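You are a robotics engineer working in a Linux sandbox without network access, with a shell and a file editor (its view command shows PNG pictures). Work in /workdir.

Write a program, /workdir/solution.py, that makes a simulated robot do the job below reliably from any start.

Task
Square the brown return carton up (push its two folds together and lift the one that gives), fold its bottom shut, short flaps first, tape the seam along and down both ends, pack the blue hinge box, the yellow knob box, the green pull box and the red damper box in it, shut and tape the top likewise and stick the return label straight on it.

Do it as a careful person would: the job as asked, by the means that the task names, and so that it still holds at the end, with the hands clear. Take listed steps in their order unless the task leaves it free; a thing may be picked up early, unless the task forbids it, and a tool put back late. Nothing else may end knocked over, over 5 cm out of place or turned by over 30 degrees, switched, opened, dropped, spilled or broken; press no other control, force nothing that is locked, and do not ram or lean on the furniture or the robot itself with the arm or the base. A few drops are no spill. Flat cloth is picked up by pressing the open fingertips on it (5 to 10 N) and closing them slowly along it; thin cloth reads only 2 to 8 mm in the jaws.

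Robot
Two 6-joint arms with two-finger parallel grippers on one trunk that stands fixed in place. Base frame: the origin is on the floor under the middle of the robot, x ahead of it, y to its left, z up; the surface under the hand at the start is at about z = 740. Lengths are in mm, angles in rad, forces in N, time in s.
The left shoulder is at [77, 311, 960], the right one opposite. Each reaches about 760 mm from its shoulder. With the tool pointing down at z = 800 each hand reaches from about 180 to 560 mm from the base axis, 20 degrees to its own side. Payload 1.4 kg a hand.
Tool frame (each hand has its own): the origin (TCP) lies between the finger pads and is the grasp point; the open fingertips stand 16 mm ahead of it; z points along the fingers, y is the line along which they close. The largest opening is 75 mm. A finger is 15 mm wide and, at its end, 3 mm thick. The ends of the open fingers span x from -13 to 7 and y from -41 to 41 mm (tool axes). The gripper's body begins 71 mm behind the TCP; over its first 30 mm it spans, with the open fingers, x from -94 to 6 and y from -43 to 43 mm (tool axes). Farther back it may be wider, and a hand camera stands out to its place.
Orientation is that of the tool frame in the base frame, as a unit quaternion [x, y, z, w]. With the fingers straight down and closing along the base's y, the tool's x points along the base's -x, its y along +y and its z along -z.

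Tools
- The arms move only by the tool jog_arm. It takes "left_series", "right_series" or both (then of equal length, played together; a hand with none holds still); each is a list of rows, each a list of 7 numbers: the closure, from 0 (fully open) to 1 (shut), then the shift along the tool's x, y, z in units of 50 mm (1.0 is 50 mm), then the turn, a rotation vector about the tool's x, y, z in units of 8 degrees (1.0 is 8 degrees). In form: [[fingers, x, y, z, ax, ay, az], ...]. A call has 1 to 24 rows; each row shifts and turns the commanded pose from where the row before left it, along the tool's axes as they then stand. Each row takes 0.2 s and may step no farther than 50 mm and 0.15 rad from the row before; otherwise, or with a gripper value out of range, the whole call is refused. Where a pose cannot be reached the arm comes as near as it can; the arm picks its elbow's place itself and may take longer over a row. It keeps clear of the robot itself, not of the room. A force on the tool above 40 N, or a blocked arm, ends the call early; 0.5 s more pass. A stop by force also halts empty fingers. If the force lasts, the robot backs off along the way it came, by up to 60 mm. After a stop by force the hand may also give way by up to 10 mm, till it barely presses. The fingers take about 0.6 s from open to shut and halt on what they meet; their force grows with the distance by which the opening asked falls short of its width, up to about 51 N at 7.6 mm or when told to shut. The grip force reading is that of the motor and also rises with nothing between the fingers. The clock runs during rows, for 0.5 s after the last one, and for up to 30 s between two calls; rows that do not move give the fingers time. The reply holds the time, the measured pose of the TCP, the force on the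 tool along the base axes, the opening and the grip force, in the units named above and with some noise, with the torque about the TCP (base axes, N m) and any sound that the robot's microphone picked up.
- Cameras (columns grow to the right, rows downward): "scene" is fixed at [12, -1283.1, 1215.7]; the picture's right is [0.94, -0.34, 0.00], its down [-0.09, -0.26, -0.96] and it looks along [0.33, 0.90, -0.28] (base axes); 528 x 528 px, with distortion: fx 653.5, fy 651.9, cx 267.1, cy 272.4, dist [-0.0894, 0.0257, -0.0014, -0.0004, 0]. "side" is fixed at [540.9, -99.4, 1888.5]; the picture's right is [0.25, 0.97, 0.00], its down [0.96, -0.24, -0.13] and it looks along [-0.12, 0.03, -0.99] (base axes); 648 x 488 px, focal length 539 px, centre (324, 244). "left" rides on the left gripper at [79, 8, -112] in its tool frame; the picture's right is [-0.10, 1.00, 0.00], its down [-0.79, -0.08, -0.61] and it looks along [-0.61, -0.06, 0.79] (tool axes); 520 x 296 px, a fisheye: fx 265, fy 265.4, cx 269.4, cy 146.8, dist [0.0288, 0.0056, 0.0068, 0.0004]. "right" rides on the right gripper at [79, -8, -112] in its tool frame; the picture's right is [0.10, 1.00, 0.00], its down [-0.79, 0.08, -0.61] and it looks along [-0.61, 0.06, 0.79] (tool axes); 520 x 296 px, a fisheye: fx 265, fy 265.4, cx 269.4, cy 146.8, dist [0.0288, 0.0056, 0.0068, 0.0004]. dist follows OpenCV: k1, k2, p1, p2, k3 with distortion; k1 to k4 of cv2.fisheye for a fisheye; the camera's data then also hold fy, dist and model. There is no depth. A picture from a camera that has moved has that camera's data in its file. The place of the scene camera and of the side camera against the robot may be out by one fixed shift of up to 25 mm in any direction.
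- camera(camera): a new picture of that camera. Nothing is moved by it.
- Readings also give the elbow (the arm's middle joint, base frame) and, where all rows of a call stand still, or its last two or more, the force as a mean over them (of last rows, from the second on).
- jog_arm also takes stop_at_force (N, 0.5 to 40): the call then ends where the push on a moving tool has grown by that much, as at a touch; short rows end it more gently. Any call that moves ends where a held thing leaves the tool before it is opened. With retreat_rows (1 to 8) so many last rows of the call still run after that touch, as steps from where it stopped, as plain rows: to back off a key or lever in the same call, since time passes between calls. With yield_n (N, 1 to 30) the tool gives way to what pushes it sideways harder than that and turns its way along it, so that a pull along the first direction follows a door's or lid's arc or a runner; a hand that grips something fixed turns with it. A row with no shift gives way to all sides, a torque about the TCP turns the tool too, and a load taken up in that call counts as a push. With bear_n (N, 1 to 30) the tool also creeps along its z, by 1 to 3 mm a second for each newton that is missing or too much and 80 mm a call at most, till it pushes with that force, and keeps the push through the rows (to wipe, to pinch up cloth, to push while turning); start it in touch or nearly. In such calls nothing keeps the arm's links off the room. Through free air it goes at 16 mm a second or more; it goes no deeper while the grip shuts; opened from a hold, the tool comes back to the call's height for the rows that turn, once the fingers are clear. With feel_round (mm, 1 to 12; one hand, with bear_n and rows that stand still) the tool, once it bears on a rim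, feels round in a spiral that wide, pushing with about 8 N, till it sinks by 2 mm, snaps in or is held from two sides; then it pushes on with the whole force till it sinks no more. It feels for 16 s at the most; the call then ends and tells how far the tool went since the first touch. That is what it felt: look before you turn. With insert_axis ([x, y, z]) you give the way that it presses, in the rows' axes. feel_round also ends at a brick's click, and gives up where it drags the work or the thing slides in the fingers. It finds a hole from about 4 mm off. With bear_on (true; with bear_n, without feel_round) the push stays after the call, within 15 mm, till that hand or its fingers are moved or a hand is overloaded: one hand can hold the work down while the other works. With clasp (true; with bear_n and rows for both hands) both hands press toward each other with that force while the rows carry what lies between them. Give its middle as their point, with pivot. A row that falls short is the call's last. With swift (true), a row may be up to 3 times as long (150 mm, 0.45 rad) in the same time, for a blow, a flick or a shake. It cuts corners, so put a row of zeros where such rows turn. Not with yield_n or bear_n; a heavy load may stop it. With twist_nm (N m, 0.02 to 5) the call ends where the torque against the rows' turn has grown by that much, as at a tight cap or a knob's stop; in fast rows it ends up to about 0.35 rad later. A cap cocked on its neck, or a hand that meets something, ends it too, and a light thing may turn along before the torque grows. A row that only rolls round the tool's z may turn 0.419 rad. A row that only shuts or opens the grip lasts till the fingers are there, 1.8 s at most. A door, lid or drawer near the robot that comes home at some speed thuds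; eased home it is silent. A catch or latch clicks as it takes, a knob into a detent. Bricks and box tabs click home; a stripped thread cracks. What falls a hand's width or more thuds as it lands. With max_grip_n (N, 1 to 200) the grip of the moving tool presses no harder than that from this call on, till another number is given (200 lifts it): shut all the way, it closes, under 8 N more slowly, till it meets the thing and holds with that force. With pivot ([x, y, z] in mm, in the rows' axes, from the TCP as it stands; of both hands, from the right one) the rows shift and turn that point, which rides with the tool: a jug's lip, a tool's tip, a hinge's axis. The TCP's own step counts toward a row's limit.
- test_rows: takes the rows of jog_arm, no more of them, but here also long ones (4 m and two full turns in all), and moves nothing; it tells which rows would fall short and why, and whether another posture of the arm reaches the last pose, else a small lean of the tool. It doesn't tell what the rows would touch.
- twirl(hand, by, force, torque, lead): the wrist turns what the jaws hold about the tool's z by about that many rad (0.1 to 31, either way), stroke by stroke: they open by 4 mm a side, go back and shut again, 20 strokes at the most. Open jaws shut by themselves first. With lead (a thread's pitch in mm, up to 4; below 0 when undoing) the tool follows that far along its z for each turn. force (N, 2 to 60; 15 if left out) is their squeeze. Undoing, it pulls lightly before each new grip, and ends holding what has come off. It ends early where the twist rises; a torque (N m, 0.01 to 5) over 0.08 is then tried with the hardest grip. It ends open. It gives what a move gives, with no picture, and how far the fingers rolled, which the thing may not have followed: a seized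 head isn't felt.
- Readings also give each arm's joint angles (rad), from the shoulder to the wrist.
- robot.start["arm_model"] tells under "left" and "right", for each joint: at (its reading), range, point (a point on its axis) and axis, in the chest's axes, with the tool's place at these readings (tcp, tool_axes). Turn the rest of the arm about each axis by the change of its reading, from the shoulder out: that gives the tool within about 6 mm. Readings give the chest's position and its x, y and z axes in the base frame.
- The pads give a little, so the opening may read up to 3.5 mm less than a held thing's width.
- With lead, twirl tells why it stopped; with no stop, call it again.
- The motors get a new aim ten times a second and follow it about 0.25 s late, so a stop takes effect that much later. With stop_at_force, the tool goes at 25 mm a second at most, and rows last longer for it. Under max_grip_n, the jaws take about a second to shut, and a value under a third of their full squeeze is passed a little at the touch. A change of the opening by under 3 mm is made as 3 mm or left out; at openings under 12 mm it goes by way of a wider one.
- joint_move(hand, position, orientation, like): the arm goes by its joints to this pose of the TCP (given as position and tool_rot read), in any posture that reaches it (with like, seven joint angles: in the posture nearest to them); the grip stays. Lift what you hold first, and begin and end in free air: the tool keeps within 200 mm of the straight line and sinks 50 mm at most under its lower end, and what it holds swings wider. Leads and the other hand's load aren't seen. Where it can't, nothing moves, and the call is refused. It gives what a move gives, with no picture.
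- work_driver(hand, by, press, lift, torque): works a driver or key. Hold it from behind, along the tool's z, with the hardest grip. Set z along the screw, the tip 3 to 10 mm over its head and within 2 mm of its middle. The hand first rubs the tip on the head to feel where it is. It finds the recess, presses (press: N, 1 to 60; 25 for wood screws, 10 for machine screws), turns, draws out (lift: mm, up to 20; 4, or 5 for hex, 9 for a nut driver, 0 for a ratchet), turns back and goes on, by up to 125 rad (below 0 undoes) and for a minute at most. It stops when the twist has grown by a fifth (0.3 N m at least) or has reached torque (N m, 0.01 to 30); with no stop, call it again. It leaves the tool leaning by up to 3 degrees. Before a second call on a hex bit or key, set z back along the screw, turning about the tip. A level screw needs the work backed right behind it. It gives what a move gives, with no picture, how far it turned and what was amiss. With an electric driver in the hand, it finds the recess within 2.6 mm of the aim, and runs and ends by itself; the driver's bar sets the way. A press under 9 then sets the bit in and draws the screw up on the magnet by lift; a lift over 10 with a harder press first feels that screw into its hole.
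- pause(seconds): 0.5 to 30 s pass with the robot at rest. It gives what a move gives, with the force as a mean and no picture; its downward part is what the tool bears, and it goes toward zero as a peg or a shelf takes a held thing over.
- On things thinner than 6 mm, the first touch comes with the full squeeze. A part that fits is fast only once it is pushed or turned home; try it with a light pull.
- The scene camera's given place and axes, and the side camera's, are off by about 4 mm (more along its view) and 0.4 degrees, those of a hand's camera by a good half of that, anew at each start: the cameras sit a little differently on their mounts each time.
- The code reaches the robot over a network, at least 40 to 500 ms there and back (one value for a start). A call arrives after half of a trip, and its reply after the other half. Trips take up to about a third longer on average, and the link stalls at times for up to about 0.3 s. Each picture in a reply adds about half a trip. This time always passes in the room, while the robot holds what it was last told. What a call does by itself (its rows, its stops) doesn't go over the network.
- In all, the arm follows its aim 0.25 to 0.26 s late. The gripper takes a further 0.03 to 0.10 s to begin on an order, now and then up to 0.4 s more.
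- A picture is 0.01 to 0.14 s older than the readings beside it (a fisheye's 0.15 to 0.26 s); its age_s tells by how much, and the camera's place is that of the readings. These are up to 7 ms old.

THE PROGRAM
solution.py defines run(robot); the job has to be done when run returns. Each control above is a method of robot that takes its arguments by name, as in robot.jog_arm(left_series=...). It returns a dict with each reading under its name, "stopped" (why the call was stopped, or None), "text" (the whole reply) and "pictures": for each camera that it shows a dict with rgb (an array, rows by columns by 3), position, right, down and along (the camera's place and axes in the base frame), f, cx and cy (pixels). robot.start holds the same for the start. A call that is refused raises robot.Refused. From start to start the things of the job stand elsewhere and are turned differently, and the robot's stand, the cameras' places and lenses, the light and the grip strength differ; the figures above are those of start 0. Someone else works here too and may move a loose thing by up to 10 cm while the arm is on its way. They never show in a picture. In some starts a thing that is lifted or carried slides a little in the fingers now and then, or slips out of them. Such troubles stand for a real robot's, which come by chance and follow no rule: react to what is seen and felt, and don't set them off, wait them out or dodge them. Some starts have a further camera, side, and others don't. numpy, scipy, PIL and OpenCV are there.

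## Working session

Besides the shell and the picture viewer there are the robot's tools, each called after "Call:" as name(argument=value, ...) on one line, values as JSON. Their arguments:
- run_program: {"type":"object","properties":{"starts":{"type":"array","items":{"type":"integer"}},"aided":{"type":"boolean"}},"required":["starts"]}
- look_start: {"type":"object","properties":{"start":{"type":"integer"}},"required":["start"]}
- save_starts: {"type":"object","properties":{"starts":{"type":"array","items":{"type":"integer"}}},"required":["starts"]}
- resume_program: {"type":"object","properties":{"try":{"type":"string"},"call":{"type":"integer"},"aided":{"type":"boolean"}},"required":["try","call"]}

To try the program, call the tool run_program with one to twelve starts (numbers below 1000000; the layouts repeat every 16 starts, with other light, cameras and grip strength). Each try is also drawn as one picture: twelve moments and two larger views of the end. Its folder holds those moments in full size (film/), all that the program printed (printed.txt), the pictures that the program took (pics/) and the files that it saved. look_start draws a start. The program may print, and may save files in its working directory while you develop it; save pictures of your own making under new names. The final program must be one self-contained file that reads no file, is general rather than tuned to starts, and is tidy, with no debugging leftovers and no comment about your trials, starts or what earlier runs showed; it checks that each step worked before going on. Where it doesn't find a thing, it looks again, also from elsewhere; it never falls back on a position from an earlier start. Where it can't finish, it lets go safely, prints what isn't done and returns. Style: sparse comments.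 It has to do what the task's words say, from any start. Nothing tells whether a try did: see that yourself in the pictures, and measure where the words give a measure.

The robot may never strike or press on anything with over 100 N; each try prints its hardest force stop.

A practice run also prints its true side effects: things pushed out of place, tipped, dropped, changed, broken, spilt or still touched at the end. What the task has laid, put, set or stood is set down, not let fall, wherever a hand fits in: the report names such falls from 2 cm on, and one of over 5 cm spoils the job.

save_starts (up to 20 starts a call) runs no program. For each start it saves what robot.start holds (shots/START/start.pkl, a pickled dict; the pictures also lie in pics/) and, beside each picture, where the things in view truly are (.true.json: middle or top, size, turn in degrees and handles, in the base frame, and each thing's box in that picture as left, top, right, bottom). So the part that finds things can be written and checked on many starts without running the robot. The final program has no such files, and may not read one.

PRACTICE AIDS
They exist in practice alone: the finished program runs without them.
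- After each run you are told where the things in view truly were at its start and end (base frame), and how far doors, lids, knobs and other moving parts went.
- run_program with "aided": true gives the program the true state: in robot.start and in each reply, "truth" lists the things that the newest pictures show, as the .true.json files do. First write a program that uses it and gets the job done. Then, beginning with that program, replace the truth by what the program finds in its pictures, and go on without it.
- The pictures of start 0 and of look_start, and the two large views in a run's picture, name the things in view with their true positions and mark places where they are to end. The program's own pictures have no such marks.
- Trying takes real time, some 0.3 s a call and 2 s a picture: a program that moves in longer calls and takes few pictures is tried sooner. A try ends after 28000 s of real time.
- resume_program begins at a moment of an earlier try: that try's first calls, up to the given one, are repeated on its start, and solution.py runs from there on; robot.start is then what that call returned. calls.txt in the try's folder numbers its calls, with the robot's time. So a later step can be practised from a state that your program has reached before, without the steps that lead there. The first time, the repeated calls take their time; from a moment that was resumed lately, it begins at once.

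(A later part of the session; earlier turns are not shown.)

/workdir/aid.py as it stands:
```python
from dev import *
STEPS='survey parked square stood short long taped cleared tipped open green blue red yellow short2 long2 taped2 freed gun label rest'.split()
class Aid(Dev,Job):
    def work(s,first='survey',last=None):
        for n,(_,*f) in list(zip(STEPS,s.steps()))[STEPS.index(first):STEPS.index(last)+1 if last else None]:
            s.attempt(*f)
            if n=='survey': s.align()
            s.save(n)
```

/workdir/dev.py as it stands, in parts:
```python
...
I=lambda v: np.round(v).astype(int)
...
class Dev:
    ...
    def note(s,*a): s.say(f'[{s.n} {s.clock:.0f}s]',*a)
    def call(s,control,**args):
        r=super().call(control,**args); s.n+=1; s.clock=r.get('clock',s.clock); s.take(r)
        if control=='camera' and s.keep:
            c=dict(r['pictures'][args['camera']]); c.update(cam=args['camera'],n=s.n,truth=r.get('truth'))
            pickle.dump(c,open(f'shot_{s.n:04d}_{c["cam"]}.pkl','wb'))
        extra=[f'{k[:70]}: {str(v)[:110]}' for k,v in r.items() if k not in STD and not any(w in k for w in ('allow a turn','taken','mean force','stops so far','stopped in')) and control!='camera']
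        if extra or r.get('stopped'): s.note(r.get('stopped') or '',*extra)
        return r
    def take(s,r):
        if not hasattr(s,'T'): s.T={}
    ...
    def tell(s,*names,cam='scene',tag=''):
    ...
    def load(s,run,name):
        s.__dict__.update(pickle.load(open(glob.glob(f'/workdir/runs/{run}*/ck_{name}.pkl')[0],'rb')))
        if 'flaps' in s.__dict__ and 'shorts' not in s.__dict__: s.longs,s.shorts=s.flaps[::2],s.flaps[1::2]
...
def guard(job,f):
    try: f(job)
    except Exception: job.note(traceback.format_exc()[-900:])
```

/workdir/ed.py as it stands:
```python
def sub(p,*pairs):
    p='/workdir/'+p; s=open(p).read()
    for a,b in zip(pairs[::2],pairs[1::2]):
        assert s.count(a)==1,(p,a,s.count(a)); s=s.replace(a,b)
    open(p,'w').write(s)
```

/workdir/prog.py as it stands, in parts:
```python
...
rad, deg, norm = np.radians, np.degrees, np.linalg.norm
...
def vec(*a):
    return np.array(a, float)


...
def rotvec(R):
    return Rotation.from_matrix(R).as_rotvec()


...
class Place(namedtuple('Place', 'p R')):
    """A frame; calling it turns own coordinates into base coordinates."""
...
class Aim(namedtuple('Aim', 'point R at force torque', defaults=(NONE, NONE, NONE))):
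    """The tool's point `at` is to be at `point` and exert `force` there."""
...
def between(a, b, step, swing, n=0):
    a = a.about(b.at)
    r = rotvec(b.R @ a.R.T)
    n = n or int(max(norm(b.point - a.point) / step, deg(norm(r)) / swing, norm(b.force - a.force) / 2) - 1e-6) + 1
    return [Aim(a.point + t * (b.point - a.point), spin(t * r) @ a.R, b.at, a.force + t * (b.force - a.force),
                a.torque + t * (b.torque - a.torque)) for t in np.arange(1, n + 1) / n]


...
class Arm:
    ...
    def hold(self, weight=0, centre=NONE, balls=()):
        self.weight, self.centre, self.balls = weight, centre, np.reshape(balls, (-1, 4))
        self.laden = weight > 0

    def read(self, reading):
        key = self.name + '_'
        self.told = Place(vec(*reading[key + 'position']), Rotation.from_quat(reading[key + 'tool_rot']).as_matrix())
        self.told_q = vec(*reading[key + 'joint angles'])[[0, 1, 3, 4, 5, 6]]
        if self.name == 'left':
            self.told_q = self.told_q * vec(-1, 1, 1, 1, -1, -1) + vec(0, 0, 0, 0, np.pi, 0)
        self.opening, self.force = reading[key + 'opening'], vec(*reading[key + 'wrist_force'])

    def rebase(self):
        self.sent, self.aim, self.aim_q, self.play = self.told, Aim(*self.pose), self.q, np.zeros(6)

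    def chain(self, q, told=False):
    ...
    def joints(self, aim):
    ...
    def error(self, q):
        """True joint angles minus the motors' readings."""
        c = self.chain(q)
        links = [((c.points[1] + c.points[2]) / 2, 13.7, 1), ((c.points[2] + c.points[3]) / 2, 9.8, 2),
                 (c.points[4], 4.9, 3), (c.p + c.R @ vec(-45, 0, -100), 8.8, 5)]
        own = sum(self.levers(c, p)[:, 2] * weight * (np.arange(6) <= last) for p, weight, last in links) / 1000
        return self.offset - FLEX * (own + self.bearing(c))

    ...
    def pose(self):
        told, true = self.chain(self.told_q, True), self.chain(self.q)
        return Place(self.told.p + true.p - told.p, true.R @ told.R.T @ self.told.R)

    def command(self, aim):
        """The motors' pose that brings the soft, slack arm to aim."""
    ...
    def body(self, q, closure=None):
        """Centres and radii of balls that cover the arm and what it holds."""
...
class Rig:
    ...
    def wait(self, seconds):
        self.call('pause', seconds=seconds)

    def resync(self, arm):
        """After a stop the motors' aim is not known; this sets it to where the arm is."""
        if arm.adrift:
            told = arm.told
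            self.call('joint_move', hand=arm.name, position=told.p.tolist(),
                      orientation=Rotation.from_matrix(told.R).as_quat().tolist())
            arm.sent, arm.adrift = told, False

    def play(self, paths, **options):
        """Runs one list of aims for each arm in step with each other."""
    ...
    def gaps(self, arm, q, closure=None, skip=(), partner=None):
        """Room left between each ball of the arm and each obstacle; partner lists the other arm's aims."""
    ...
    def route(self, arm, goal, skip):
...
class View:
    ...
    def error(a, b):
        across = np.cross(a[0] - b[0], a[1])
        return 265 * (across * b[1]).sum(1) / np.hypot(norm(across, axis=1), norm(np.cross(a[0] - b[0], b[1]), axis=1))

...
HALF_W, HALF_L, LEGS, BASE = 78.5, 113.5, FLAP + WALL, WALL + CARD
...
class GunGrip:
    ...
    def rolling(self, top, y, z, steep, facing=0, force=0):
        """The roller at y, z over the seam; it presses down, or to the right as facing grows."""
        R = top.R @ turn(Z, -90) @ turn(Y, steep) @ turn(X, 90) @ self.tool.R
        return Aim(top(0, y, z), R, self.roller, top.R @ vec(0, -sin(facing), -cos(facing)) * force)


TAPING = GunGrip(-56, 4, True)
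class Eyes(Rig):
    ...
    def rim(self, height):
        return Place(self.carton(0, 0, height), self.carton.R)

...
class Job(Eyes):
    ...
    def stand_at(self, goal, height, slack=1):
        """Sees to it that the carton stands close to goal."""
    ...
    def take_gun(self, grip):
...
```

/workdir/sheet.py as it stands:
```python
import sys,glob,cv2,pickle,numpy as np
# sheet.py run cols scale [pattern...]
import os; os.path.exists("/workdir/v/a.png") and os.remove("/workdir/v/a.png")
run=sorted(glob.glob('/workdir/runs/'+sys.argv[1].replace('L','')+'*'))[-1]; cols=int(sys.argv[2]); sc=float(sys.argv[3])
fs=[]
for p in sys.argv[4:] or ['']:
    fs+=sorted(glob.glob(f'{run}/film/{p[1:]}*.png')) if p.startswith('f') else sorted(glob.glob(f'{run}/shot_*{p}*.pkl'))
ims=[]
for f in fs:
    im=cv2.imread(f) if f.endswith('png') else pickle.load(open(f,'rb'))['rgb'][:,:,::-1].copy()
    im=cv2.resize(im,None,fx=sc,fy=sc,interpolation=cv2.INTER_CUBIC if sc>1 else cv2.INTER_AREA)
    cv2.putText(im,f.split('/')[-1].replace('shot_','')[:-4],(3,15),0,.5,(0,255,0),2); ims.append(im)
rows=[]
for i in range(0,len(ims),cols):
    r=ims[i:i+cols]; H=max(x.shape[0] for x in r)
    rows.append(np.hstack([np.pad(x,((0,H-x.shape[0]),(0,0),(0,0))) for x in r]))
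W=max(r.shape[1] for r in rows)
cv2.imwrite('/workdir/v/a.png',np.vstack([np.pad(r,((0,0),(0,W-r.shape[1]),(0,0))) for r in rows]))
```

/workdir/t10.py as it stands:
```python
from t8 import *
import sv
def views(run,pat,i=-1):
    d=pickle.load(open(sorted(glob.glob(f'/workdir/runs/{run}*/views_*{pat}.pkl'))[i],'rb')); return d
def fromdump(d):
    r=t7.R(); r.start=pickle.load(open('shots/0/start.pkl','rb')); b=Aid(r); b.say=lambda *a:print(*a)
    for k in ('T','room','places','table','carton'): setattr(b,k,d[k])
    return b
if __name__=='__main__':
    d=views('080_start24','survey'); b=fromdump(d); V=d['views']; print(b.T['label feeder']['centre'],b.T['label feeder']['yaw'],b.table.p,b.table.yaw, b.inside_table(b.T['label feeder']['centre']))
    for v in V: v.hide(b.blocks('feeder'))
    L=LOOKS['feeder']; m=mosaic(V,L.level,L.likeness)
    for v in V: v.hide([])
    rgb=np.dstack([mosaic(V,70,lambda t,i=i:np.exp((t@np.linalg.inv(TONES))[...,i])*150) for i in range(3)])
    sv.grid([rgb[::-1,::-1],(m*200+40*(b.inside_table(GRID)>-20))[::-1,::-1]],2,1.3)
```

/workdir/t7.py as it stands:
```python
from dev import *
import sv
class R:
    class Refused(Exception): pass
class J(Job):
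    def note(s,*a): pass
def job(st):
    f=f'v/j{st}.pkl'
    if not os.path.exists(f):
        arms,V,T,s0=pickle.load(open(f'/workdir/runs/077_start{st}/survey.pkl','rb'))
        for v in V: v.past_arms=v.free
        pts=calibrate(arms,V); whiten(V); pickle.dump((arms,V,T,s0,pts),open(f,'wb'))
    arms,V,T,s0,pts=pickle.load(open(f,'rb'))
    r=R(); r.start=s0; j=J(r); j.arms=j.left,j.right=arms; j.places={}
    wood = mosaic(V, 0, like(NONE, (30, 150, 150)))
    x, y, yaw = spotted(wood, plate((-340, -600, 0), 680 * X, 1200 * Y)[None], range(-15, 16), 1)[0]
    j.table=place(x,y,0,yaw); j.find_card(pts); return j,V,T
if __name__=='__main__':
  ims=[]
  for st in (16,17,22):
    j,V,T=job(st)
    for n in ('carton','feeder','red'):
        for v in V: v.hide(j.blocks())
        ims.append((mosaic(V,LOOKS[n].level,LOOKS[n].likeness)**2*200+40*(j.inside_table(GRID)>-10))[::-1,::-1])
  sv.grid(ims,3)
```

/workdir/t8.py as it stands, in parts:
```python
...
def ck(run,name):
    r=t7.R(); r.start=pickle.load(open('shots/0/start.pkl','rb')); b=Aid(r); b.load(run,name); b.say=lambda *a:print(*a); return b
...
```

```bash
cd /workdir && cat t8.py | head -12; cat > t16.py <<'E'
from t8 import *
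from t10 import *
for run,ckn,h in (('088_start47','long',LEGS),('088_start46','long2',BASE),('088_start38','long',LEGS)):
    b=ck(run,ckn); r=b.right; g=b.places['gun']; aim=TAPING.on(g).by(90*Z); r.hold(*TAPING.load); del b.room['gun']
    r.aim=aim; q=r.joints(aim); r.told_q=q-r.error(q); r.closure=.7
    goal=r.joints(TAPING.rolling(b.rim(h),-220,200-h,70)); path=b.route(r,goal,())
    print(run,I(deg(path)).tolist())
    for a,c in zip(path,path[1:]):
      for q in np.linspace(a,c,9):
        C,R=r.body(q); n=len(GUN_BALLS); d=cdist(C[-n:],C[:10])-R[-n:,None]-R[:10]; i,j=np.unravel_index(d.argmin(),d.shape)
        d2=cdist(C[10:-n],C[:7])-R[10:-n,None]-R[:7]; i2,j2=np.unravel_index(d2.argmin(),d2.shape)
        print(I(deg(q)),I(r.chain(q).p),'gun-own',I(d.min()),i,j,'hand-own',I(d2.min()),i2,j2,'room',I(b.gaps(r,q).min()))
E
python3 t16.py
```

```text
from aid import *
import t7
def ck(run,name):
    r=t7.R(); r.start=pickle.load(open('shots/0/start.pkl','rb')); b=Aid(r); b.load(run,name); b.say=lambda *a:print(*a); return b
def plan(b,extra=(),sc=.6):
    im=np.full((int(800*sc),int(1500*sc),3),255,'u1'); px=lambda P:np.c_[(750-P[:,1])*sc,(950-P[:,0])*sc].round().astype('i4')
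    for n,bl in [*b.room.items(),('t',[b.table.block((-340,-600,0),(340,600,1))]),('x',extra)]:
        for m,h in bl:
            P=m(np.array(list(product((-1,1),repeat=3)))*h); cv2.polylines(im,[cv2.convexHull(px(P))],True,(0,0,255) if n=='x' else (0,0,0),1)
            if n in LOOKS: cv2.putText(im,n[:3],px(m.p[None])[0].tolist(),0,.35,(200,0,0),1)
    return im
if __name__=='__main__':
088_start47 [[-3, 0, 134, 47, 87, -103], [7, -24, 136, -26, 88, -20]]
[  -3    0  134   47   87 -103] [ 303 -348  852] gun-own 99 2 8 hand-own 45 20 6 room 58
[ -2  -3 135  38  87 -93] [ 338 -346  867] gun-own 99 2 8 hand-own 49 20 6 room 46
[ -1  -6 135  29  87 -82] [ 371 -341  888] gun-own 99 2 8 hand-own 52 20 6 room 31
[  1  -9 135  20  87 -72] [ 401 -333  916] gun-own 99 2 8 hand-own 54 20 6 room 31
[  2 -12 135  11  87 -62] [ 427 -324  950] gun-own 99 2 8 hand-own 56 20 6 room 33
[  3 -15 136   2  88 -51] [ 448 -312  990] gun-own 99 2 8 hand-own 56 20 6 room 65
[  4 -18 136  -7  88 -41] [ 462 -298 1035] gun-own 99 2 8 hand-own 56 20 6 room 66
[  5 -21 136 -16  88 -31] [ 469 -284 1084] gun-own 99 2 8 hand-own 55 20 6 room 71
[  7 -24 136 -26  88 -20] [ 467 -269 1136] gun-own 99 2 8 hand-own 53 20 6 room 91
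088_start46 [[-4, 5, 131, 46, 86, -104], [6, -19, 134, -29, 88, -20]]
[  -4    5  131   46   86 -104] [ 313 -348  852] gun-own 99 2 8 hand-own 46 20 6 room 63
[ -2   2 131  37  86 -93] [ 348 -345  867] gun-own 99 2 8 hand-own 49 20 6 room 51
[ -1  -1 132  27  87 -83] [ 381 -340  889] gun-own 99 2 8 hand-own 52 20 6 room 37
[  0  -4 132  18  87 -72] [ 410 -332  917] gun-own 99 2 8 hand-own 55 20 6 room 50
[  1  -7 133   9  87 -62] [ 436 -321  951] gun-own 99 2 8 hand-own 56 20 6 room 83
[  3 -10 133  -1  87 -51] [ 457 -309  990] gun-own 99 2 8 hand-own 56 20 6 room 116
[  4 -13 134 -10  88 -41] [ 471 -294 1035] gun-own 99 2 8 hand-own 56 20 6 room 125
[  5 -16 134 -19  88 -30] [ 478 -278 1084] gun-own 99 2 8 hand-own 55 20 6 room 140
[  6 -19 134 -29  88 -20] [ 475 -263 1136] gun-own 99 2 8 hand-own 52 20 6 room 101
088_start38 [[1, 4, 131, 46, 86, -99], [0, -1, 124, 58, 86, -100], [6, -20, 135, -28, 90, -20]]
[  1   4 131  46  86 -99] [ 314 -328  852] gun-own 99 2 8 hand-own 46 20 6 room 27
[  1   4 130  47  86 -99] [ 314 -328  858] gun-own 99 2 8 hand-own 45 20 6 room 30
[  1   3 129  49  86 -99] [ 315 -329  864] gun-own 99 2 8 hand-own 44 20 6 room 33
[  1   2 129  50  86 -99] [ 315 -329  870] gun-own 99 2 8 hand-own 44 20 6 room 37
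[  1   2 128  52  86 -99] [ 315 -329  877] gun-own 99 2 8 hand-own 43 20 6 room 41
[  1   1 127  53  86 -99] [ 315 -330  883] gun-own 99 2 8 hand-own 42 20 6 room 45
[   0    1  126   55   86 -100] [ 315 -330  889] gun-own 99 2 8 hand-own 41 20 6 room 50
[   0    0  125   57   86 -100] [ 315 -331  895] gun-own 99 2 8 hand-own 40 20 6 room 55
[   0   -1  124   58   86 -100] [ 314 -331  902] gun-own 99 2 8 hand-own 39 20 6 room 59
[   0   -1  124   58   86 -100] [ 314 -331  902] gun-own 99 2 8 hand-own 39 20 6 room 59
[  1  -3 125  47  86 -90] [ 347 -329  910] gun-own 99 2 8 hand-own 45 20 6 room 35
[  2  -6 127  36  87 -80] [ 378 -325  926] gun-own 99 2 8 hand-own 50 20 6 room 20
[  3  -8 128  26  87 -70] [ 406 -318  947] gun-own 99 2 8 hand-own 53 20 6 room 20
[  3 -10 130  15  88 -60] [ 431 -310  975] gun-own 99 2 8 hand-own 55 20 6 room 37
[  4 -13 131   4  88 -50] [ 451 -301 1008] gun-own 99 2 8 hand-own 56 20 6 room 75
[  5 -15 132  -7  89 -40] [ 466 -290 1047] gun-own 99 2 8 hand-own 56 20 6 room 63
[  6 -18 134 -18  89 -30] [ 473 -278 1090] gun-own 99 2 8 hand-own 55 20 6 room 75
[  6 -20 135 -28  90 -20] [ 472 -267 1136] gun-own 99 2 8 hand-own 52 20 6 room 90
```

```bash
cd /workdir && ./lg 088_start33 taped open | head -40 | cut -c1-120; python3 sheet.py 088_start47 3 .8 f08 f09 f10
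```

```text
== 088_start33
519 found blue [501 348 65] err [1 0 0] q81
519 blue [501 348 759] 65 (array([0, 0, -100]), True)
531 found green [520 516 132] err [0 0 0] q79
531 green [520 516 755] 132 (array([0, 0, -100]), True)
543 found red [685 189 134] err [0 0 -1] q85
543 red [685 189 754] 134 (array([45, -46, -77]), False)
546 found red hover [688 189 134] err [3 0 0] q91
549 over l [676 196 767] miss [6 0 9] [0 -1 0] F [-3 0 0] o 69
550 down l [693 186 756] miss [-5 3 -7] [0 1 0] F [-4 0 1] o 69
551 box l [693 186 753] miss [-5 3 -4] [0 1 0] F [0 0 1] o 44
568 found red [420 268 -5] err [1 1 1] q72
568 red [420 268 754] -5 (array([0, 0, -100]), True)
580 found yellow [748 417 96] err [0 -1 -1] q66
580 yellow [748 417 759] 96 None
580 rake 100 [86 9 -50]
597 found yellow [653 403 95] err [1 0 0] q69
597 yellow [653 403 759] 95 None
597 rake 70 [70 6 -71]
614 found yellow [587 392 94] err [0 0 -1] q68
614 yellow [587 392 759] 94 (array([14, 1, -99]), False)
617 found yellow hover [588 392 95] err [0 1 -1] q93
620 over l [585 392 787] miss [1 0 1] [0 0 0] F [-4 0 0] o 75
621 down l [587 392 760] miss [1 0 -2] [0 0 0] F [0 0 1] o 75
622 box l [587 391 755] miss [0 1 3] [0 0 0] F [0 0 1] o 52
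639 found yellow [438 436 20] err [1 0 1] q73
639 yellow [438 436 759] 20 (array([0, 0, -100]), True)
640 CHECKPOINT cleared
659 shell [453 -88 8 1 93 93 85 94] err [2 1 1 0 3 -1 -6 -1] q62
662 clamp l [389 16 890] miss [1 2 -5] [1 1 0] F [0 8 1] o 0
662 clamp r [420 -203 887] miss [0 -4 -2] [-1 -1 0] F [2 -8 0] o 0
666 stopped in row 10 (right hand): the arm was blocked; the commanded pose is now the measured one
688 shell [469 -85 8 -1 0 -1 -1 3] err [-1 -1 0 0 0 -1 -1 3] q64
689 CHECKPOINT tipped
692 pinched r [421 -117 917] miss [-9 4 -10] [1 2 0] F [0 0 0] o 3
716 shell [423 33 7 0 2 2 2 1] err [1 0 0 1 2 2 0 1] q81
```

```bash
cd /workdir && python3 - <<'E'
from ed import sub
sub('dev.py',"""        return r
    def take""","""        if r.get('stopped') and 'held thing' not in r['stopped'] or 'thud' in str(r.get('heard')):
            for a in s.arms: s.note('  at',a.name[0],I(deg(a.q)),'p',I(a.pose.p),'told',I(a.told.p),'sent',I(a.sent.p),'F',I(a.force),'o',round(a.opening))
            if s.T: s.tell()
        return r
    def take""")
E
cat > solution.py <<'E'
import sys; sys.path.insert(0,'/workdir')
from aid import *
def main(b):
    b.load('088_start47','long'); b.take(b.robot.start); r=b.right
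    b.stand_at(b.tape_spot,LEGS); rim=b.rim(LEGS); b.take_gun(TAPING)
    goal=r.joints(TAPING.rolling(rim,-220,200-LEGS,70)); q0=r.q
    for t in np.linspace(0,1,13)[1:]:
        c=r.chain(q0+t*(goal-q0))
        try: b.play({r:between(r.aim,Aim(c.p,c.R),25,4)})
        except Trouble as e: b.note(e); break
        b.note(I(deg(r.q)),I(deg(r.aim_q)),'lag',I(r.sent.p-r.told.p),I(deg(rotvec(r.sent.R@r.told.R.T))),'F',I(r.force))
    b.note(b.call('pause',seconds=.5)['text']); b.tell('red tape gun')
def run(robot): guard(Aid(robot),main)
E
```

```text
(no output)
```

Call:
resume_program(try="088_start47", call=369, aided=true)

```text
start 47: the program ran to its end; ended at 716 s after 35 calls; force stops 0; side effects: rc gun is still touched; picture: runs/089_start47/film.png
truly, at the start (base frame, mm): blue hinge box middle [363.0, 513.0, 759.0], turned -101.0 degrees; brown return carton inside top [395.0, 160.0, 818.0], turned -90.0 degrees; yellow knob box middle [456.0, 558.0, 759.0], turned 101.0 degrees; green pull box middle [642.0, 350.0, 755.0], turned -172.0 degrees; red damper box middle [511.0, 418.0, 754.0], turned 86.0 degrees; return label middle [525.0, -355.0, 815.0], turned -90.0 degrees; brown return carton back bottom flap middle [351.0, 10.0, 751.0], turned to 0.0 degrees (shut 90.0, open 0.0); brown return carton right bottom flap middle [355.0, -25.0, 744.0], turned to -0.0 degrees (shut 90.0, open 0.0); brown return carton back wall middle [440.0, 10.0, 751.0], turned to 178.0 degrees (shut 90.0, open 0.0); brown return carton right wall middle [440.0, -25.0, 744.0], turned to 2.0 degrees (shut 90.0, open 0.0); brown return carton front bottom flap middle [351.0, 160.0, 742.0], turned to 0.0 degrees (shut 90.0, open 0.0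); brown return carton left bottom flap middle [355.0, 195.0, 748.0], turned to 0.0 degrees (shut 90.0, open 0.0); brown return carton back top flap middle [529.0, 10.0, 751.0], turned to 0.0 degrees (shut 90.0, open 0.0); brown return carton right top flap middle [525.0, -25.0, 744.0], turned to -0.0 degrees (shut 90.0, open 0.0); brown return carton left wall middle [440.0, 195.0, 748.0], turned to 2.0 degrees (shut 90.0, open 0.0); red tape gun middle [474.0, -206.0, 769.0], turned 10.0 degrees
truly, at the end (base frame, mm): brown return carton middle [379.0, -95.0, 866.0], turned -83.0 degrees; blue hinge box middle [363.0, 513.0, 759.0], turned -101.0 degrees; brown return carton inside top [456.0, -86.0, 911.0], turned -83.0 degrees; yellow knob box middle [456.0, 558.0, 759.0], turned 101.0 degrees; green pull box middle [642.0, 350.0, 755.0], turned -172.0 degrees; red damper box middle [511.0, 418.0, 754.0], turned 86.0 degrees; return label middle [525.0, -355.0, 815.0], turned -90.0 degrees; red tape gun middle [469.0, -318.0, 1040.0], turned -109.0 degrees; brown return carton right bottom flap middle [464.0, -159.0, 911.0], turned to 93.7 degrees (shut 90.0, open 0.0); brown return carton right wall middle [469.0, -197.0, 866.0], turned to 90.0 degrees (shut 90.0, open 0.0); brown return carton back bottom flap middle [502.0, -80.0, 940.0], turned to 53.2 degrees (shut 90.0, open 0.0); brown return carton front bottom flap middle [410.0, -91.0, 940.0], turned to 53.5 degrees (shut 90.0, open 0.0); brown return carton back wall middle [532.0, -77.0, 866.0], turned to 90.0 degrees (shut 90.0, open 0.0); brown return carton right top flap middle [469.0, -197.0, 782.0], turned to -0.0 degrees (shut 90.0, open 0.0); brown return carton left bottom flap middle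 [447.0, -13.0, 911.0], turned to 93.7 degrees (shut 90.0, open 0.0); label feeder middle [551.0, -355.0, 777.0], turned -90.0 degrees
truly, parts that move: brown return carton back bottom flap turns from 90 (shut) to 0 (open) degrees: 0 at the start, -9.6 to 90.5 on the way, 53.2 at the end; brown return carton right bottom flap turns from 90 (shut) to 0 (open) degrees: -0 at the start, -0 to 154.1 on the way, 93.7 at the end; brown return carton back wall turns from 90 (shut) to 0 (open) degrees: 178 at the start, 47.1 to 178 on the way, 90 at the end; brown return carton right wall turns from 90 (shut) to 0 (open) degrees: 2 at the start, 2 to 132.9 on the way, 90 at the end; brown return carton front bottom flap turns from 90 (shut) to 0 (open) degrees: 0 at the start, -1.1 to 90.6 on the way, 53.5 at the end; brown return carton left bottom flap turns from 90 (shut) to 0 (open) degrees: 0 at the start, 0 to 154.2 on the way, 93.7 at the end; brown return carton back top flap turns from 90 (shut) to 0 (open) degrees: 0 at the start, -2.8 to 4.2 on the way, 0.4 at the end; brown return carton right top flap turns from 90 (shut) to 0 (open) degrees: -0 at the start, -0 to -0 on the way, -0 at the end
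```

```bash
cd /workdir && tail -48 runs/089*/log.txt | cut -c1-200; python3 sheet.py 089 2 1
```

```text
[369 673s] off [-7.3 -2.3  1.8]
[381 688s] found gun [ 327 -402  -80] err [ 0 -2  0] q81
[384 694s] found gun hover [ 329 -405  -80] err [ 2 -5  0] q79
[387 698s] gun r [ 302 -354  762] miss [0 1 0] [0 0 0] F [-2  1  0] o 22
[391 702s] [ -3  -2 134  42  86 -98] [ -3  -2 135  42  87 -98] lag [17 -6 17] [-3 -5  0] F [-1  0 -5]
[392 703s] [ -2  -4 134  36  87 -91] [ -3  -4 135  36  87 -91] lag [14 -8 17] [-3 -4 -1] F [ 0 -1 -4]
[393 704s] [ -1  -6 134  30  87 -83] [ -2  -6 135  30  87 -84] lag [14 -8 20] [-3 -5  0] F [ 2 -1 -4]
[394 706s] [ -1  -8 135  24  87 -76] [ -1  -8 135  23  87 -77] lag [15 -7 23] [-3 -6 -1] F [ 2  0 -5]
[395 707s] [  0 -10 135  17  87 -69] [  0 -10 135  17  87 -70] lag [14 -6 26] [-2 -6 -1] F [ 2  0 -2]
[396 708s] [  1 -12 135  11  88 -62] [  1 -12 135  11  87 -63] lag [14 -6 32] [-2 -7 -1] F [ 2  0 -3]
[397 709s] [  2 -14 135   5  88 -56] [  2 -14 136   5  88 -55] lag [10 -3 35] [-2 -7 -1] F [ 1 -2 -5]
[398 710s] [  3 -16 135  -2  88 -48] [  3 -16 136  -1  88 -48] lag [ 8 -3 38] [-2 -8 -1] F [ 0  0 -2]
[399 712s] [  4 -18 135  -7  88 -41] [  4 -18 136  -7  88 -41] lag [ 5 -2 42] [-1 -9  0] F [ 1 -1 -3]
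[400 713s] [  5 -20 135 -14  88 -34] [  5 -20 136 -13  88 -34] lag [ 0 -1 44] [-1 -9  0] F [ 2 -1 -2]
[401 715s] stopped in row 3 (right hand): the arm was blocked; the commanded pose is now the measured one
[401 715s]   at l [ 36  -5 108  62  90   1] p [267 459 980] told [281 463 983] sent [281 465 983] F [ 1 -1  0] o 75
[401 715s]   at r [  6 -21 136 -15  89 -26] p [ 466 -280 1078] told [ 470 -273 1106] sent [ 467 -274 1184] F [-1  0 -4] o 22
[402 715s]  carton [361 -95 866] yaw -83 tilt 90 | bb 53 fb 54 ft 2 lb 94 lw 90 rb 94 rw 90
[402 715s] stopped in row 3 (right hand): the arm was blocked; the commanded pose is now the measured one
[403 716s] clock: 715.8
left_position: [281.4, 463.3, 983.3]
left_tool_rot: [-0.289, 0.946, 0.051, 0.135]
left_wrist_force: [-0.2, 0.0, -1.1]
left_mean force: [0.05, 0.09, 0.12]
left_torque: [0.02, 0.01, 0.0]
left_opening: 74.9
left_gripper_force: 0.0
left_joint angles: [-0.625, -0.091, 0.0, 1.888, 1.052, 1.581, -0.033]
left_elbow: [56.9, 297.8, 1223.0]
right_position: [470.2, -273.2, 1106.3]
right_tool_rot: [-0.224, 0.692, -0.124, 0.675]
right_wrist_force: [0.5, -0.2, -2.7]
right_mean force: [-0.31, -0.14, -3.45]
right_torque: [0.19, -0.07, -0.03]
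right_opening: 21.7
right_gripper_force: 49.8
right_joint angles: [0.106, -0.37, 0.0, 2.37, -0.372, 1.545, -0.496]
right_elbow: [-15.0, -308.0, 1206.0]
chest position: [0.2, -0.0, 959.9]
chest axes: [[1.0, 0.0, -0.0001], [0.0, 1.0, 0.0], [0.0001, 0.0, 1.0]]
stops so far: 1
[404 716s]  carton [361 -95 866] yaw -83 tilt 90 | bb 53 fb 54 ft 2 lb 94 lw 90 rb 94 rw 90 | red tape gun [ 450 -319 1040] -109.2 78
```

View /workdir/v/a.png

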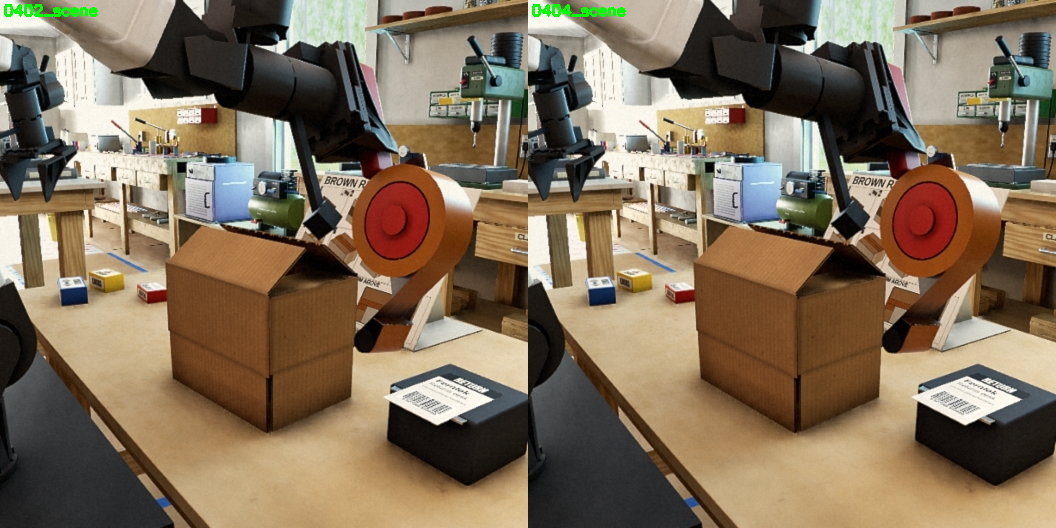

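```bash
cd /workdir && cat > solution.py <<'E'
import sys; sys.path.insert(0,'/workdir')
from aid import *
def main(b):
    b.load('088_start47','long'); r=b.right
    for a in b.arms: a.read(b.robot.start); a.rebase()
    r.closure=1; r.hold(*TAPING.load); b.T={}
    def to(*q,step=12):
        if r.adrift: b.resync(r); r.rebase()
        c=r.chain(rad(vec(*q)))
        try: b.play({r:between(r.aim,Aim(c.p,c.R),step,2)})
        except Trouble as e: pass
        b.note(q,I(deg(r.q)),'lag',I(r.sent.p-r.told.p),I(deg(rotvec(r.sent.R@r.told.R.T))),'F',I(r.force),I(r.pose.p))
    r.adrift=True
    for q in [(6,-20,130,-5,88,-28),(6,-20,130,-10,88,-28),(6,-20,130,-15,88,-28),(6,-20,130,-20,88,-28),(6,-20,130,-25,88,-28),(6,-20,130,-30,88,-28),
              (6,0,100,0,88,-28),(6,0,100,-10,88,-28),(6,0,100,-20,88,-28),(6,-15,140,-15,88,-28),(6,-15,140,-25,88,-28),(6,-15,140,-35,88,-28),(6,-26,130,0,88,-28),(6,-32,130,5,88,-28)]: to(*q)
def run(robot): guard(Aid(robot),main)
E
sed -i 's/^            for a in s.arms: s.note(.  at.,a.name\[0\]/            for a in s.arms: a.name in str(r.get("stopped")) and s.note("  at",a.name[0]/' dev.py
```

```text
(no output)
```

Call:
resume_program(try="089_start47", call=404)

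```text
start 47: the program ran to its end; ended at 760 s after 25 calls; force stops 0; side effects: rc gun is still touched; picture: runs/090_start47/film.png
truly, at the start (base frame, mm): blue hinge box middle [363.0, 513.0, 759.0], turned -101.0 degrees; brown return carton inside top [395.0, 160.0, 818.0], turned -90.0 degrees; yellow knob box middle [456.0, 558.0, 759.0], turned 101.0 degrees; green pull box middle [642.0, 350.0, 755.0], turned -172.0 degrees; red damper box middle [511.0, 418.0, 754.0], turned 86.0 degrees; return label middle [525.0, -355.0, 815.0], turned -90.0 degrees; brown return carton back bottom flap middle [351.0, 10.0, 751.0], turned to 0.0 degrees (shut 90.0, open 0.0); brown return carton right bottom flap middle [355.0, -25.0, 744.0], turned to -0.0 degrees (shut 90.0, open 0.0); brown return carton back wall middle [440.0, 10.0, 751.0], turned to 178.0 degrees (shut 90.0, open 0.0); brown return carton right wall middle [440.0, -25.0, 744.0], turned to 2.0 degrees (shut 90.0, open 0.0); brown return carton front bottom flap middle [351.0, 160.0, 742.0], turned to 0.0 degrees (shut 90.0, open 0.0); brown return carton left bottom flap middle [355.0, 195.0, 748.0], turned to 0.0 degrees (shut 90.0, open 0.0); brown return carton back top flap middle [529.0, 10.0, 751.0], turned to 0.0 degrees (shut 90.0, open 0.0); brown return carton right top flap middle [525.0, -25.0, 744.0], turned to -0.0 degrees (shut 90.0, open 0.0); brown return carton left wall middle [440.0, 195.0, 748.0], turned to 2.0 degrees (shut 90.0, open 0.0); red tape gun middle [474.0, -206.0, 769.0], turned 10.0 degrees
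truly, at the end (base frame, mm): brown return carton middle [379.0, -95.0, 866.0], turned -83.0 degrees; blue hinge box middle [363.0, 513.0, 759.0], turned -101.0 degrees; yellow knob box middle [456.0, 558.0, 759.0], turned 101.0 degrees; green pull box middle [642.0, 350.0, 755.0], turned -172.0 degrees; red damper box middle [511.0, 418.0, 754.0], turned 86.0 degrees; return label middle [525.0, -355.0, 815.0], turned -90.0 degrees; red tape gun middle [424.0, -321.0, 1119.0], turned -96.0 degrees; brown return carton right bottom flap middle [464.0, -159.0, 911.0], turned to 93.7 degrees (shut 90.0, open 0.0); brown return carton front bottom flap middle [410.0, -91.0, 940.0], turned to 53.5 degrees (shut 90.0, open 0.0); brown return carton back bottom flap middle [502.0, -80.0, 940.0], turned to 53.2 degrees (shut 90.0, open 0.0); brown return carton right wall middle [469.0, -197.0, 866.0], turned to 90.0 degrees (shut 90.0, open 0.0); brown return carton left bottom flap middle [447.0, -13.0, 911.0], turned to 93.7 degrees (shut 90.0, open 0.0); brown return carton back wall middle [532.0, -77.0, 866.0], turned to 90.0 degrees (shut 90.0, open 0.0); brown return carton right top flap middle [469.0, -197.0, 782.0], turned to -0.0 degrees (shut 90.0, open 0.0); label feeder middle [551.0, -355.0, 777.0], turned -90.0 degrees; brown return carton left wall middle [443.0, 25.0, 866.0], turned to 90.0 degrees (shut 90.0, open 0.0)
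truly, parts that move: brown return carton back bottom flap turns from 90 (shut) to 0 (open) degrees: 0 at the start, 0 to 53.2 on the way, 53.2 at the end; brown return carton right bottom flap turns from 90 (shut) to 0 (open) degrees: -0 at the start, -0 to 93.7 on the way, 93.7 at the end; brown return carton back wall turns from 90 (shut) to 0 (open) degrees: 178 at the start, 90 to 178 on the way, 90 at the end; brown return carton right wall turns from 90 (shut) to 0 (open) degrees: 2 at the start, 2 to 90 on the way, 90 at the end; brown return carton front bottom flap turns from 90 (shut) to 0 (open) degrees: 0 at the start, 0 to 53.5 on the way, 53.5 at the end; brown return carton left bottom flap turns from 90 (shut) to 0 (open) degrees: 0 at the start, 0 to 93.7 on the way, 93.7 at the end; brown return carton back top flap turns from 90 (shut) to 0 (open) degrees: 0 at the start, 0 to 0.4 on the way, 0.4 at the end; brown return carton right top flap turns from 90 (shut) to 0 (open) degrees: -0 at the start, -0 to -0 on the way, -0 at the end
```

```bash
cd /workdir && ./lg 090 - zz
```

```text
== 090_start47
371 stopped in row 4 (right hand): the arm was blocked; the commanded pose is now the measured one
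371 at r [6 -20 130 -6 88 -27] p [465 -275 1084] told [471 -268 1112] sent [477 -269 1160] F [0 0 -4] o 22
371 (6, -20, 130, -5, 88, -28) [6 -20 130 -6 88 -27] lag [0 0 0] [0 0 0] F [0 0 -4] [465 -275 1084]
373 stopped in row 7 (right hand): the arm was blocked; the commanded pose is now the measured one
373 at r [6 -21 130 -10 88 -28] p [470 -275 1105] told [474 -268 1133] sent [476 -273 1193] F [-1 0 -3] o 22
373 (6, -20, 130, -10, 88, -28) [6 -21 130 -10 88 -28] lag [0 0 0] [0 0 0] F [-1 0 -3] [470 -275 1105]
375 stopped in row 7 (right hand): the arm was blocked; the commanded pose is now the measured one
375 at r [6 -21 130 -15 88 -27] p [476 -273 1125] told [478 -266 1154] sent [477 -272 1213] F [0 0 -4] o 22
375 (6, -20, 130, -15, 88, -28) [6 -21 130 -15 88 -27] lag [0 0 0] [0 0 0] F [0 0 -4] [476 -273 1125]
377 stopped in row 7 (right hand): the arm was blocked; the commanded pose is now the measured one
377 at r [6 -21 130 -19 88 -27] p [480 -275 1149] told [479 -268 1178] sent [475 -273 1236] F [1 1 -3] o 22
377 (6, -20, 130, -20, 88, -28) [6 -21 130 -19 88 -27] lag [0 0 0] [0 0 0] F [1 1 -3] [480 -275 1149]
379 stopped in row 7 (right hand): the arm was blocked; the commanded pose is now the measured one
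379 at r [6 -21 130 -25 88 -27] p [482 -274 1171] told [479 -267 1200] sent [470 -272 1258] F [1 0 -2] o 22
379 (6, -20, 130, -25, 88, -28) [6 -21 130 -25 88 -27] lag [0 0 0] [0 0 0] F [1 0 -2] [482 -274 1171]
381 stopped in row 7 (right hand): the arm was blocked; the commanded pose is now the measured one
381 at r [6 -21 130 -30 88 -28] p [482 -274 1192] told [477 -268 1222] sent [464 -273 1279] F [0 0 -3] o 22
381 (6, -20, 130, -30, 88, -28) [6 -21 130 -30 88 -28] lag [0 0 0] [0 0 0] F [0 0 -3] [482 -274 1192]
383 (6, 0, 100, 0, 88, -28) [6 -3 98 -5 88 -29] lag [8 -2 0] [-1 -1 0] F [-2 -1 -7] [557 -269 1219]
384 stopped in row 5 (right hand): the arm was blocked; the commanded pose is now the measured one
384 at r [6 -2 99 -8 88 -27] p [562 -266 1224] told [561 -259 1254] sent [561 -262 1299] F [1 0 -4] o 22
384 (6, 0, 100, -10, 88, -28) [6 -2 99 -8 88 -27] lag [0 0 0] [0 0 0] F [1 0 -4] [562 -266 1224]
386 stopped in row 9 (right hand): the arm was blocked; the commanded pose is now the measured one
386 at r [6 -1 101 -20 88 -27] p [570 -266 1252] told [564 -259 1281] sent [551 -263 1340] F [0 0 -3] o 22
386 (6, 0, 100, -20, 88, -28) [6 -1 101 -20 88 -27] lag [0 0 0] [0 0 0] F [0 0 -3] [570 -266 1252]
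388 (6, -15, 140, -15, 88, -28) [6 -12 139 -24 88 -29] lag [-12 -2 16] [-1 -1 0] F [1 0 -2] [486 -276 1036]
389 stopped in row 5 (right hand): the arm was blocked; the commanded pose is now the measured one
389 at r [6 -12 140 -29 87 -27] p [490 -275 1046] told [494 -268 1074] sent [487 -270 1126] F [-1 0 -2] o 22
389 (6, -15, 140, -25, 88, -28) [6 -12 140 -29 87 -27] lag [0 0 0] [0 0 0] F [-1 0 -2] [490 -275 1046]
391 stopped in row 9 (right hand): the arm was blocked; the commanded pose is now the measured one
391 at r [6 -15 140 -35 88 -28] p [488 -274 1088] told [487 -267 1117] sent [483 -270 1179] F [-1 -1 -3] o 22
391 (6, -15, 140, -35, 88, -28) [6 -15 140 -35 88 -28] lag [0 0 0] [0 0 0] F [-1 -1 -3] [488 -274 1088]
393 (6, -26, 130, 0, 88, -28) [6 -29 131 -6 88 -29] lag [5 -3 21] [0 -2 0] F [0 0 -6] [442 -278 1135]
394 (6, -32, 130, 5, 88, -28) [7 -35 130 -1 89 -29] lag [5 -4 14] [-1 -1 0] F [1 0 -5] [417 -281 1158]
```

```bash
cd /workdir && cat > solution.py <<'E'
import sys; sys.path.insert(0,'/workdir')
from aid import *
def main(b):
    b.load('088_start47','long'); r=b.right
    for a in b.arms: a.read(b.robot.start); a.rebase()
    r.closure=1; r.hold(*TAPING.load); b.T={}
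    def cq(P):
        s=r.seat; r.seat=Place(r.base,np.eye(3)); q=r.joints(Aim(*P)); r.seat=s; return q
    def to(*q,step=12,swing=2):
        if r.adrift: r.rebase(); b.resync(r); b.note('  resynced',I(r.sent.p-r.told.p))
        c=r.chain(rad(vec(*q)))
        try: b.play({r:between(r.aim,Aim(c.p,c.R),step,swing)})
        except Trouble as e: return
        b.note(q,I(deg(r.q)),'lag',I(r.sent.p-r.told.p),np.round(deg(cq(r.sent)-r.told_q),1),'F',I(r.force))
    r.adrift=True
    to(6,-10,130,5,88,-28)
    for q3 in range(0,-41,-5): to(6,-10,130,q3,88,-28,step=4,swing=.7)
    to(6,0,100,20,88,-28)
    for q3 in range(10,-21,-10): to(6,0,100,q3,88,-28,step=4,swing=.7)
    to(6,0,100,20,88,-28)
    to(6,0,100,-15,88,-28,step=40,swing=7)
    to(6,0,100,20,88,-28)
    c=r.chain(rad(vec(6,0,100,-15,88,-28))); P=r.command(Aim(c.p,c.R))
    x=b.call('joint_move',hand='right',position=P.p.tolist(),orientation=Rotation.from_matrix(P.R).as_quat().tolist()); r.sent=P
    b.note('jm',x['stopped'],I(deg(r.q)),I(P.p-r.told.p)); b.wait(2); b.note(I(deg(r.q)))
    to(6,0,100,-10,88,-28); to(6,0,100,-15,88,-28); to(6,0,100,-15,88,-28)
def run(robot): guard(Aid(robot),main)
E
```

```text
(no output)
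```

Call:
resume_program(try="089_start47", call=404)

```text
start 47: the program ran to its end; ended at 797 s after 33 calls; force stops 0; side effects: rc gun is still touched; rc gun does not stay where it was left; picture: runs/091_start47/film.png
truly, at the start (base frame, mm): blue hinge box middle [363.0, 513.0, 759.0], turned -101.0 degrees; brown return carton inside top [395.0, 160.0, 818.0], turned -90.0 degrees; yellow knob box middle [456.0, 558.0, 759.0], turned 101.0 degrees; green pull box middle [642.0, 350.0, 755.0], turned -172.0 degrees; red damper box middle [511.0, 418.0, 754.0], turned 86.0 degrees; return label middle [525.0, -355.0, 815.0], turned -90.0 degrees; brown return carton back bottom flap middle [351.0, 10.0, 751.0], turned to 0.0 degrees (shut 90.0, open 0.0); brown return carton right bottom flap middle [355.0, -25.0, 744.0], turned to -0.0 degrees (shut 90.0, open 0.0); brown return carton back wall middle [440.0, 10.0, 751.0], turned to 178.0 degrees (shut 90.0, open 0.0); brown return carton right wall middle [440.0, -25.0, 744.0], turned to 2.0 degrees (shut 90.0, open 0.0); brown return carton front bottom flap middle [351.0, 160.0, 742.0], turned to 0.0 degrees (shut 90.0, open 0.0); brown return carton left bottom flap middle [355.0, 195.0, 748.0], turned to 0.0 degrees (shut 90.0, open 0.0); brown return carton back top flap middle [529.0, 10.0, 751.0], turned to 0.0 degrees (shut 90.0, open 0.0); brown return carton right top flap middle [525.0, -25.0, 744.0], turned to -0.0 degrees (shut 90.0, open 0.0); brown return carton left wall middle [440.0, 195.0, 748.0], turned to 2.0 degrees (shut 90.0, open 0.0); red tape gun middle [474.0, -206.0, 769.0], turned 10.0 degrees
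truly, at the end (base frame, mm): brown return carton middle [379.0, -95.0, 866.0], turned -83.0 degrees; blue hinge box middle [363.0, 513.0, 759.0], turned -101.0 degrees; yellow knob box middle [456.0, 558.0, 759.0], turned 101.0 degrees; green pull box middle [642.0, 350.0, 755.0], turned -172.0 degrees; red damper box middle [511.0, 418.0, 754.0], turned 86.0 degrees; return label middle [525.0, -355.0, 815.0], turned -90.0 degrees; red tape gun middle [585.0, -305.0, 1158.0], turned -89.0 degrees; brown return carton back bottom flap middle [502.0, -80.0, 940.0], turned to 53.2 degrees (shut 90.0, open 0.0); brown return carton right bottom flap middle [464.0, -159.0, 911.0], turned to 93.7 degrees (shut 90.0, open 0.0); brown return carton front bottom flap middle [410.0, -91.0, 940.0], turned to 53.5 degrees (shut 90.0, open 0.0); brown return carton right wall middle [469.0, -197.0, 866.0], turned to 90.0 degrees (shut 90.0, open 0.0); brown return carton back wall middle [532.0, -77.0, 866.0], turned to 90.0 degrees (shut 90.0, open 0.0); brown return carton left bottom flap middle [447.0, -13.0, 911.0], turned to 93.7 degrees (shut 90.0, open 0.0); label feeder middle [551.0, -355.0, 777.0], turned -90.0 degrees; brown return carton right top flap middle [469.0, -197.0, 782.0], turned to -0.0 degrees (shut 90.0, open 0.0)
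truly, parts that move: brown return carton back bottom flap turns from 90 (shut) to 0 (open) degrees: 0 at the start, 0 to 53.2 on the way, 53.2 at the end; brown return carton right bottom flap turns from 90 (shut) to 0 (open) degrees: -0 at the start, -0 to 93.7 on the way, 93.7 at the end; brown return carton back wall turns from 90 (shut) to 0 (open) degrees: 178 at the start, 90 to 178 on the way, 90 at the end; brown return carton right wall turns from 90 (shut) to 0 (open) degrees: 2 at the start, 2 to 90 on the way, 90 at the end; brown return carton front bottom flap turns from 90 (shut) to 0 (open) degrees: 0 at the start, 0 to 53.5 on the way, 53.5 at the end; brown return carton left bottom flap turns from 90 (shut) to 0 (open) degrees: 0 at the start, 0 to 93.7 on the way, 93.7 at the end; brown return carton back top flap turns from 90 (shut) to 0 (open) degrees: 0 at the start, 0 to 0 on the way, 0 at the end; brown return carton right top flap turns from 90 (shut) to 0 (open) degrees: -0 at the start, -0 to -0 on the way, -0 at the end
```

```bash
cd /workdir && ./lg 091 - zz | sed 's/; the commanded.*//'
```

```text
== 091_start47
370 resynced [5 0 29]
371 (6, -10, 130, 5, 88, -28) [6 -10 130 4 88 -28] lag [13 0 29] [0.3 -0.5 -2. -2.8 0.7 -1.8] F [-2 0 -5]
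372 (6, -10, 130, 0, 88, -28) [6 -10 130 -1 87 -28] lag [13 0 34] [0.3 -0.6 -1.5 -4.5 0.8 -1.7] F [0 0 -3]
373 (6, -10, 130, -5, 88, -28) [6 -10 129 -5 87 -28] lag [12 0 39] [0.1 -0.6 -1.5 -5.3 0.6 -1.6] F [-1 -1 -5]
374 (6, -10, 130, -10, 88, -28) [6 -10 129 -10 87 -28] lag [9 0 43] [0.1 -0.7 -1.5 -5.7 0.5 -1.6] F [-1 0 -4]
375 (6, -10, 130, -15, 88, -28) [6 -10 129 -16 87 -28] lag [6 -1 45] [0.1 -0.9 -1.6 -5.8 0.4 -1.7] F [-2 0 -4]
376 (6, -10, 130, -20, 88, -28) [6 -10 129 -21 87 -28] lag [2 -1 47] [0.2 -0.9 -1.6 -5.9 0.5 -1.7] F [0 0 -5]
377 (6, -10, 130, -25, 88, -28) [6 -10 129 -26 87 -28] lag [-1 -1 49] [0. -0.9 -1.6 -6.5 0.3 -1.7] F [-2 0 -5]
378 stopped in row 8 (right hand): the arm was blocked
378 at r [6 -10 130 -26 87 -27] p [516 -268 1091] told [518 -262 1120] sent [514 -263 1204] F [0 0 -4] o 22
379 resynced [3 0 33]
380 stopped in row 16 (right hand): the arm was blocked
380 at r [6 -10 131 -30 88 -26] p [518 -272 1103] told [518 -266 1133] sent [506 -269 1228] F [0 0 -3] o 22
381 resynced [2 -1 34]
382 stopped in row 18 (right hand): the arm was blocked
382 at r [6 -10 131 -35 88 -26] p [521 -270 1128] told [519 -264 1157] sent [500 -266 1252] F [1 0 -3] o 22
383 resynced [-1 -1 35]
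384 (6, 0, 100, 20, 88, -28) [6 -1 100 19 88 -28] lag [8 -3 34] [0. -0.5 -2.4 -2.9 0.9 -1.9] F [-2 0 -5]
385 (6, 0, 100, 10, 88, -28) [6 0 100 10 88 -28] lag [6 -2 45] [0. -0.8 -1.7 -5.7 0.5 -1.6] F [-2 0 -5]
386 stopped in row 15 (right hand): the arm was blocked
386 at r [6 0 100 4 88 -27] p [556 -269 1144] told [562 -261 1171] sent [564 -264 1253] F [-1 0 -4] o 22
387 resynced [4 -1 30]
388 stopped in row 23 (right hand): the arm was blocked
388 at r [6 1 100 -6 88 -26] p [571 -265 1178] told [573 -257 1207] sent [559 -260 1301] F [0 0 -3] o 22
389 resynced [1 1 35]
390 stopped in row 24 (right hand): the arm was blocked
390 at r [6 0 101 -16 88 -26] p [577 -267 1220] told [574 -259 1250] sent [547 -264 1346] F [1 0 -4] o 22
391 resynced [-4 0 37]
392 (6, 0, 100, 20, 88, -28) [6 0 100 19 88 -28] lag [8 -2 34] [-0.1 -0.6 -2.1 -3.1 0.5 -1.9] F [-3 0 -5]
393 stopped in row 6 (right hand): the arm was blocked
393 at r [6 0 101 -11 87 -27] p [572 -263 1203] told [571 -256 1233] sent [556 -260 1321] F [0 0 -3] o 22
394 resynced [-1 -1 37]
395 (6, 0, 100, 20, 88, -28) [6 0 100 19 88 -28] lag [8 -2 33] [0.1 -0.6 -2. -3.1 0.8 -1.8] F [-3 0 -6]
396 jm None [6 0 100 -17 88 -29] [-11 -4 46]
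397 [6 0 100 -17 88 -29]
398 stopped in row 3 (right hand): the arm was blocked
398 at r [6 0 100 -7 88 -27] p [570 -268 1186] told [572 -261 1216] sent [562 -263 1295] F [-1 0 -4] o 22
399 resynced [0 -1 34]
400 stopped in row 6 (right hand): the arm was blocked
400 at r [6 1 100 -11 88 -26] p [576 -265 1198] told [575 -257 1227] sent [551 -259 1327] F [1 0 -3] o 22
401 resynced [-1 -1 35]
402 stopped in row 4 (right hand): the arm was blocked
402 at r [6 1 101 -11 88 -27] p [576 -267 1198] told [575 -260 1228] sent [551 -264 1328] F [0 0 -3] o 22
```

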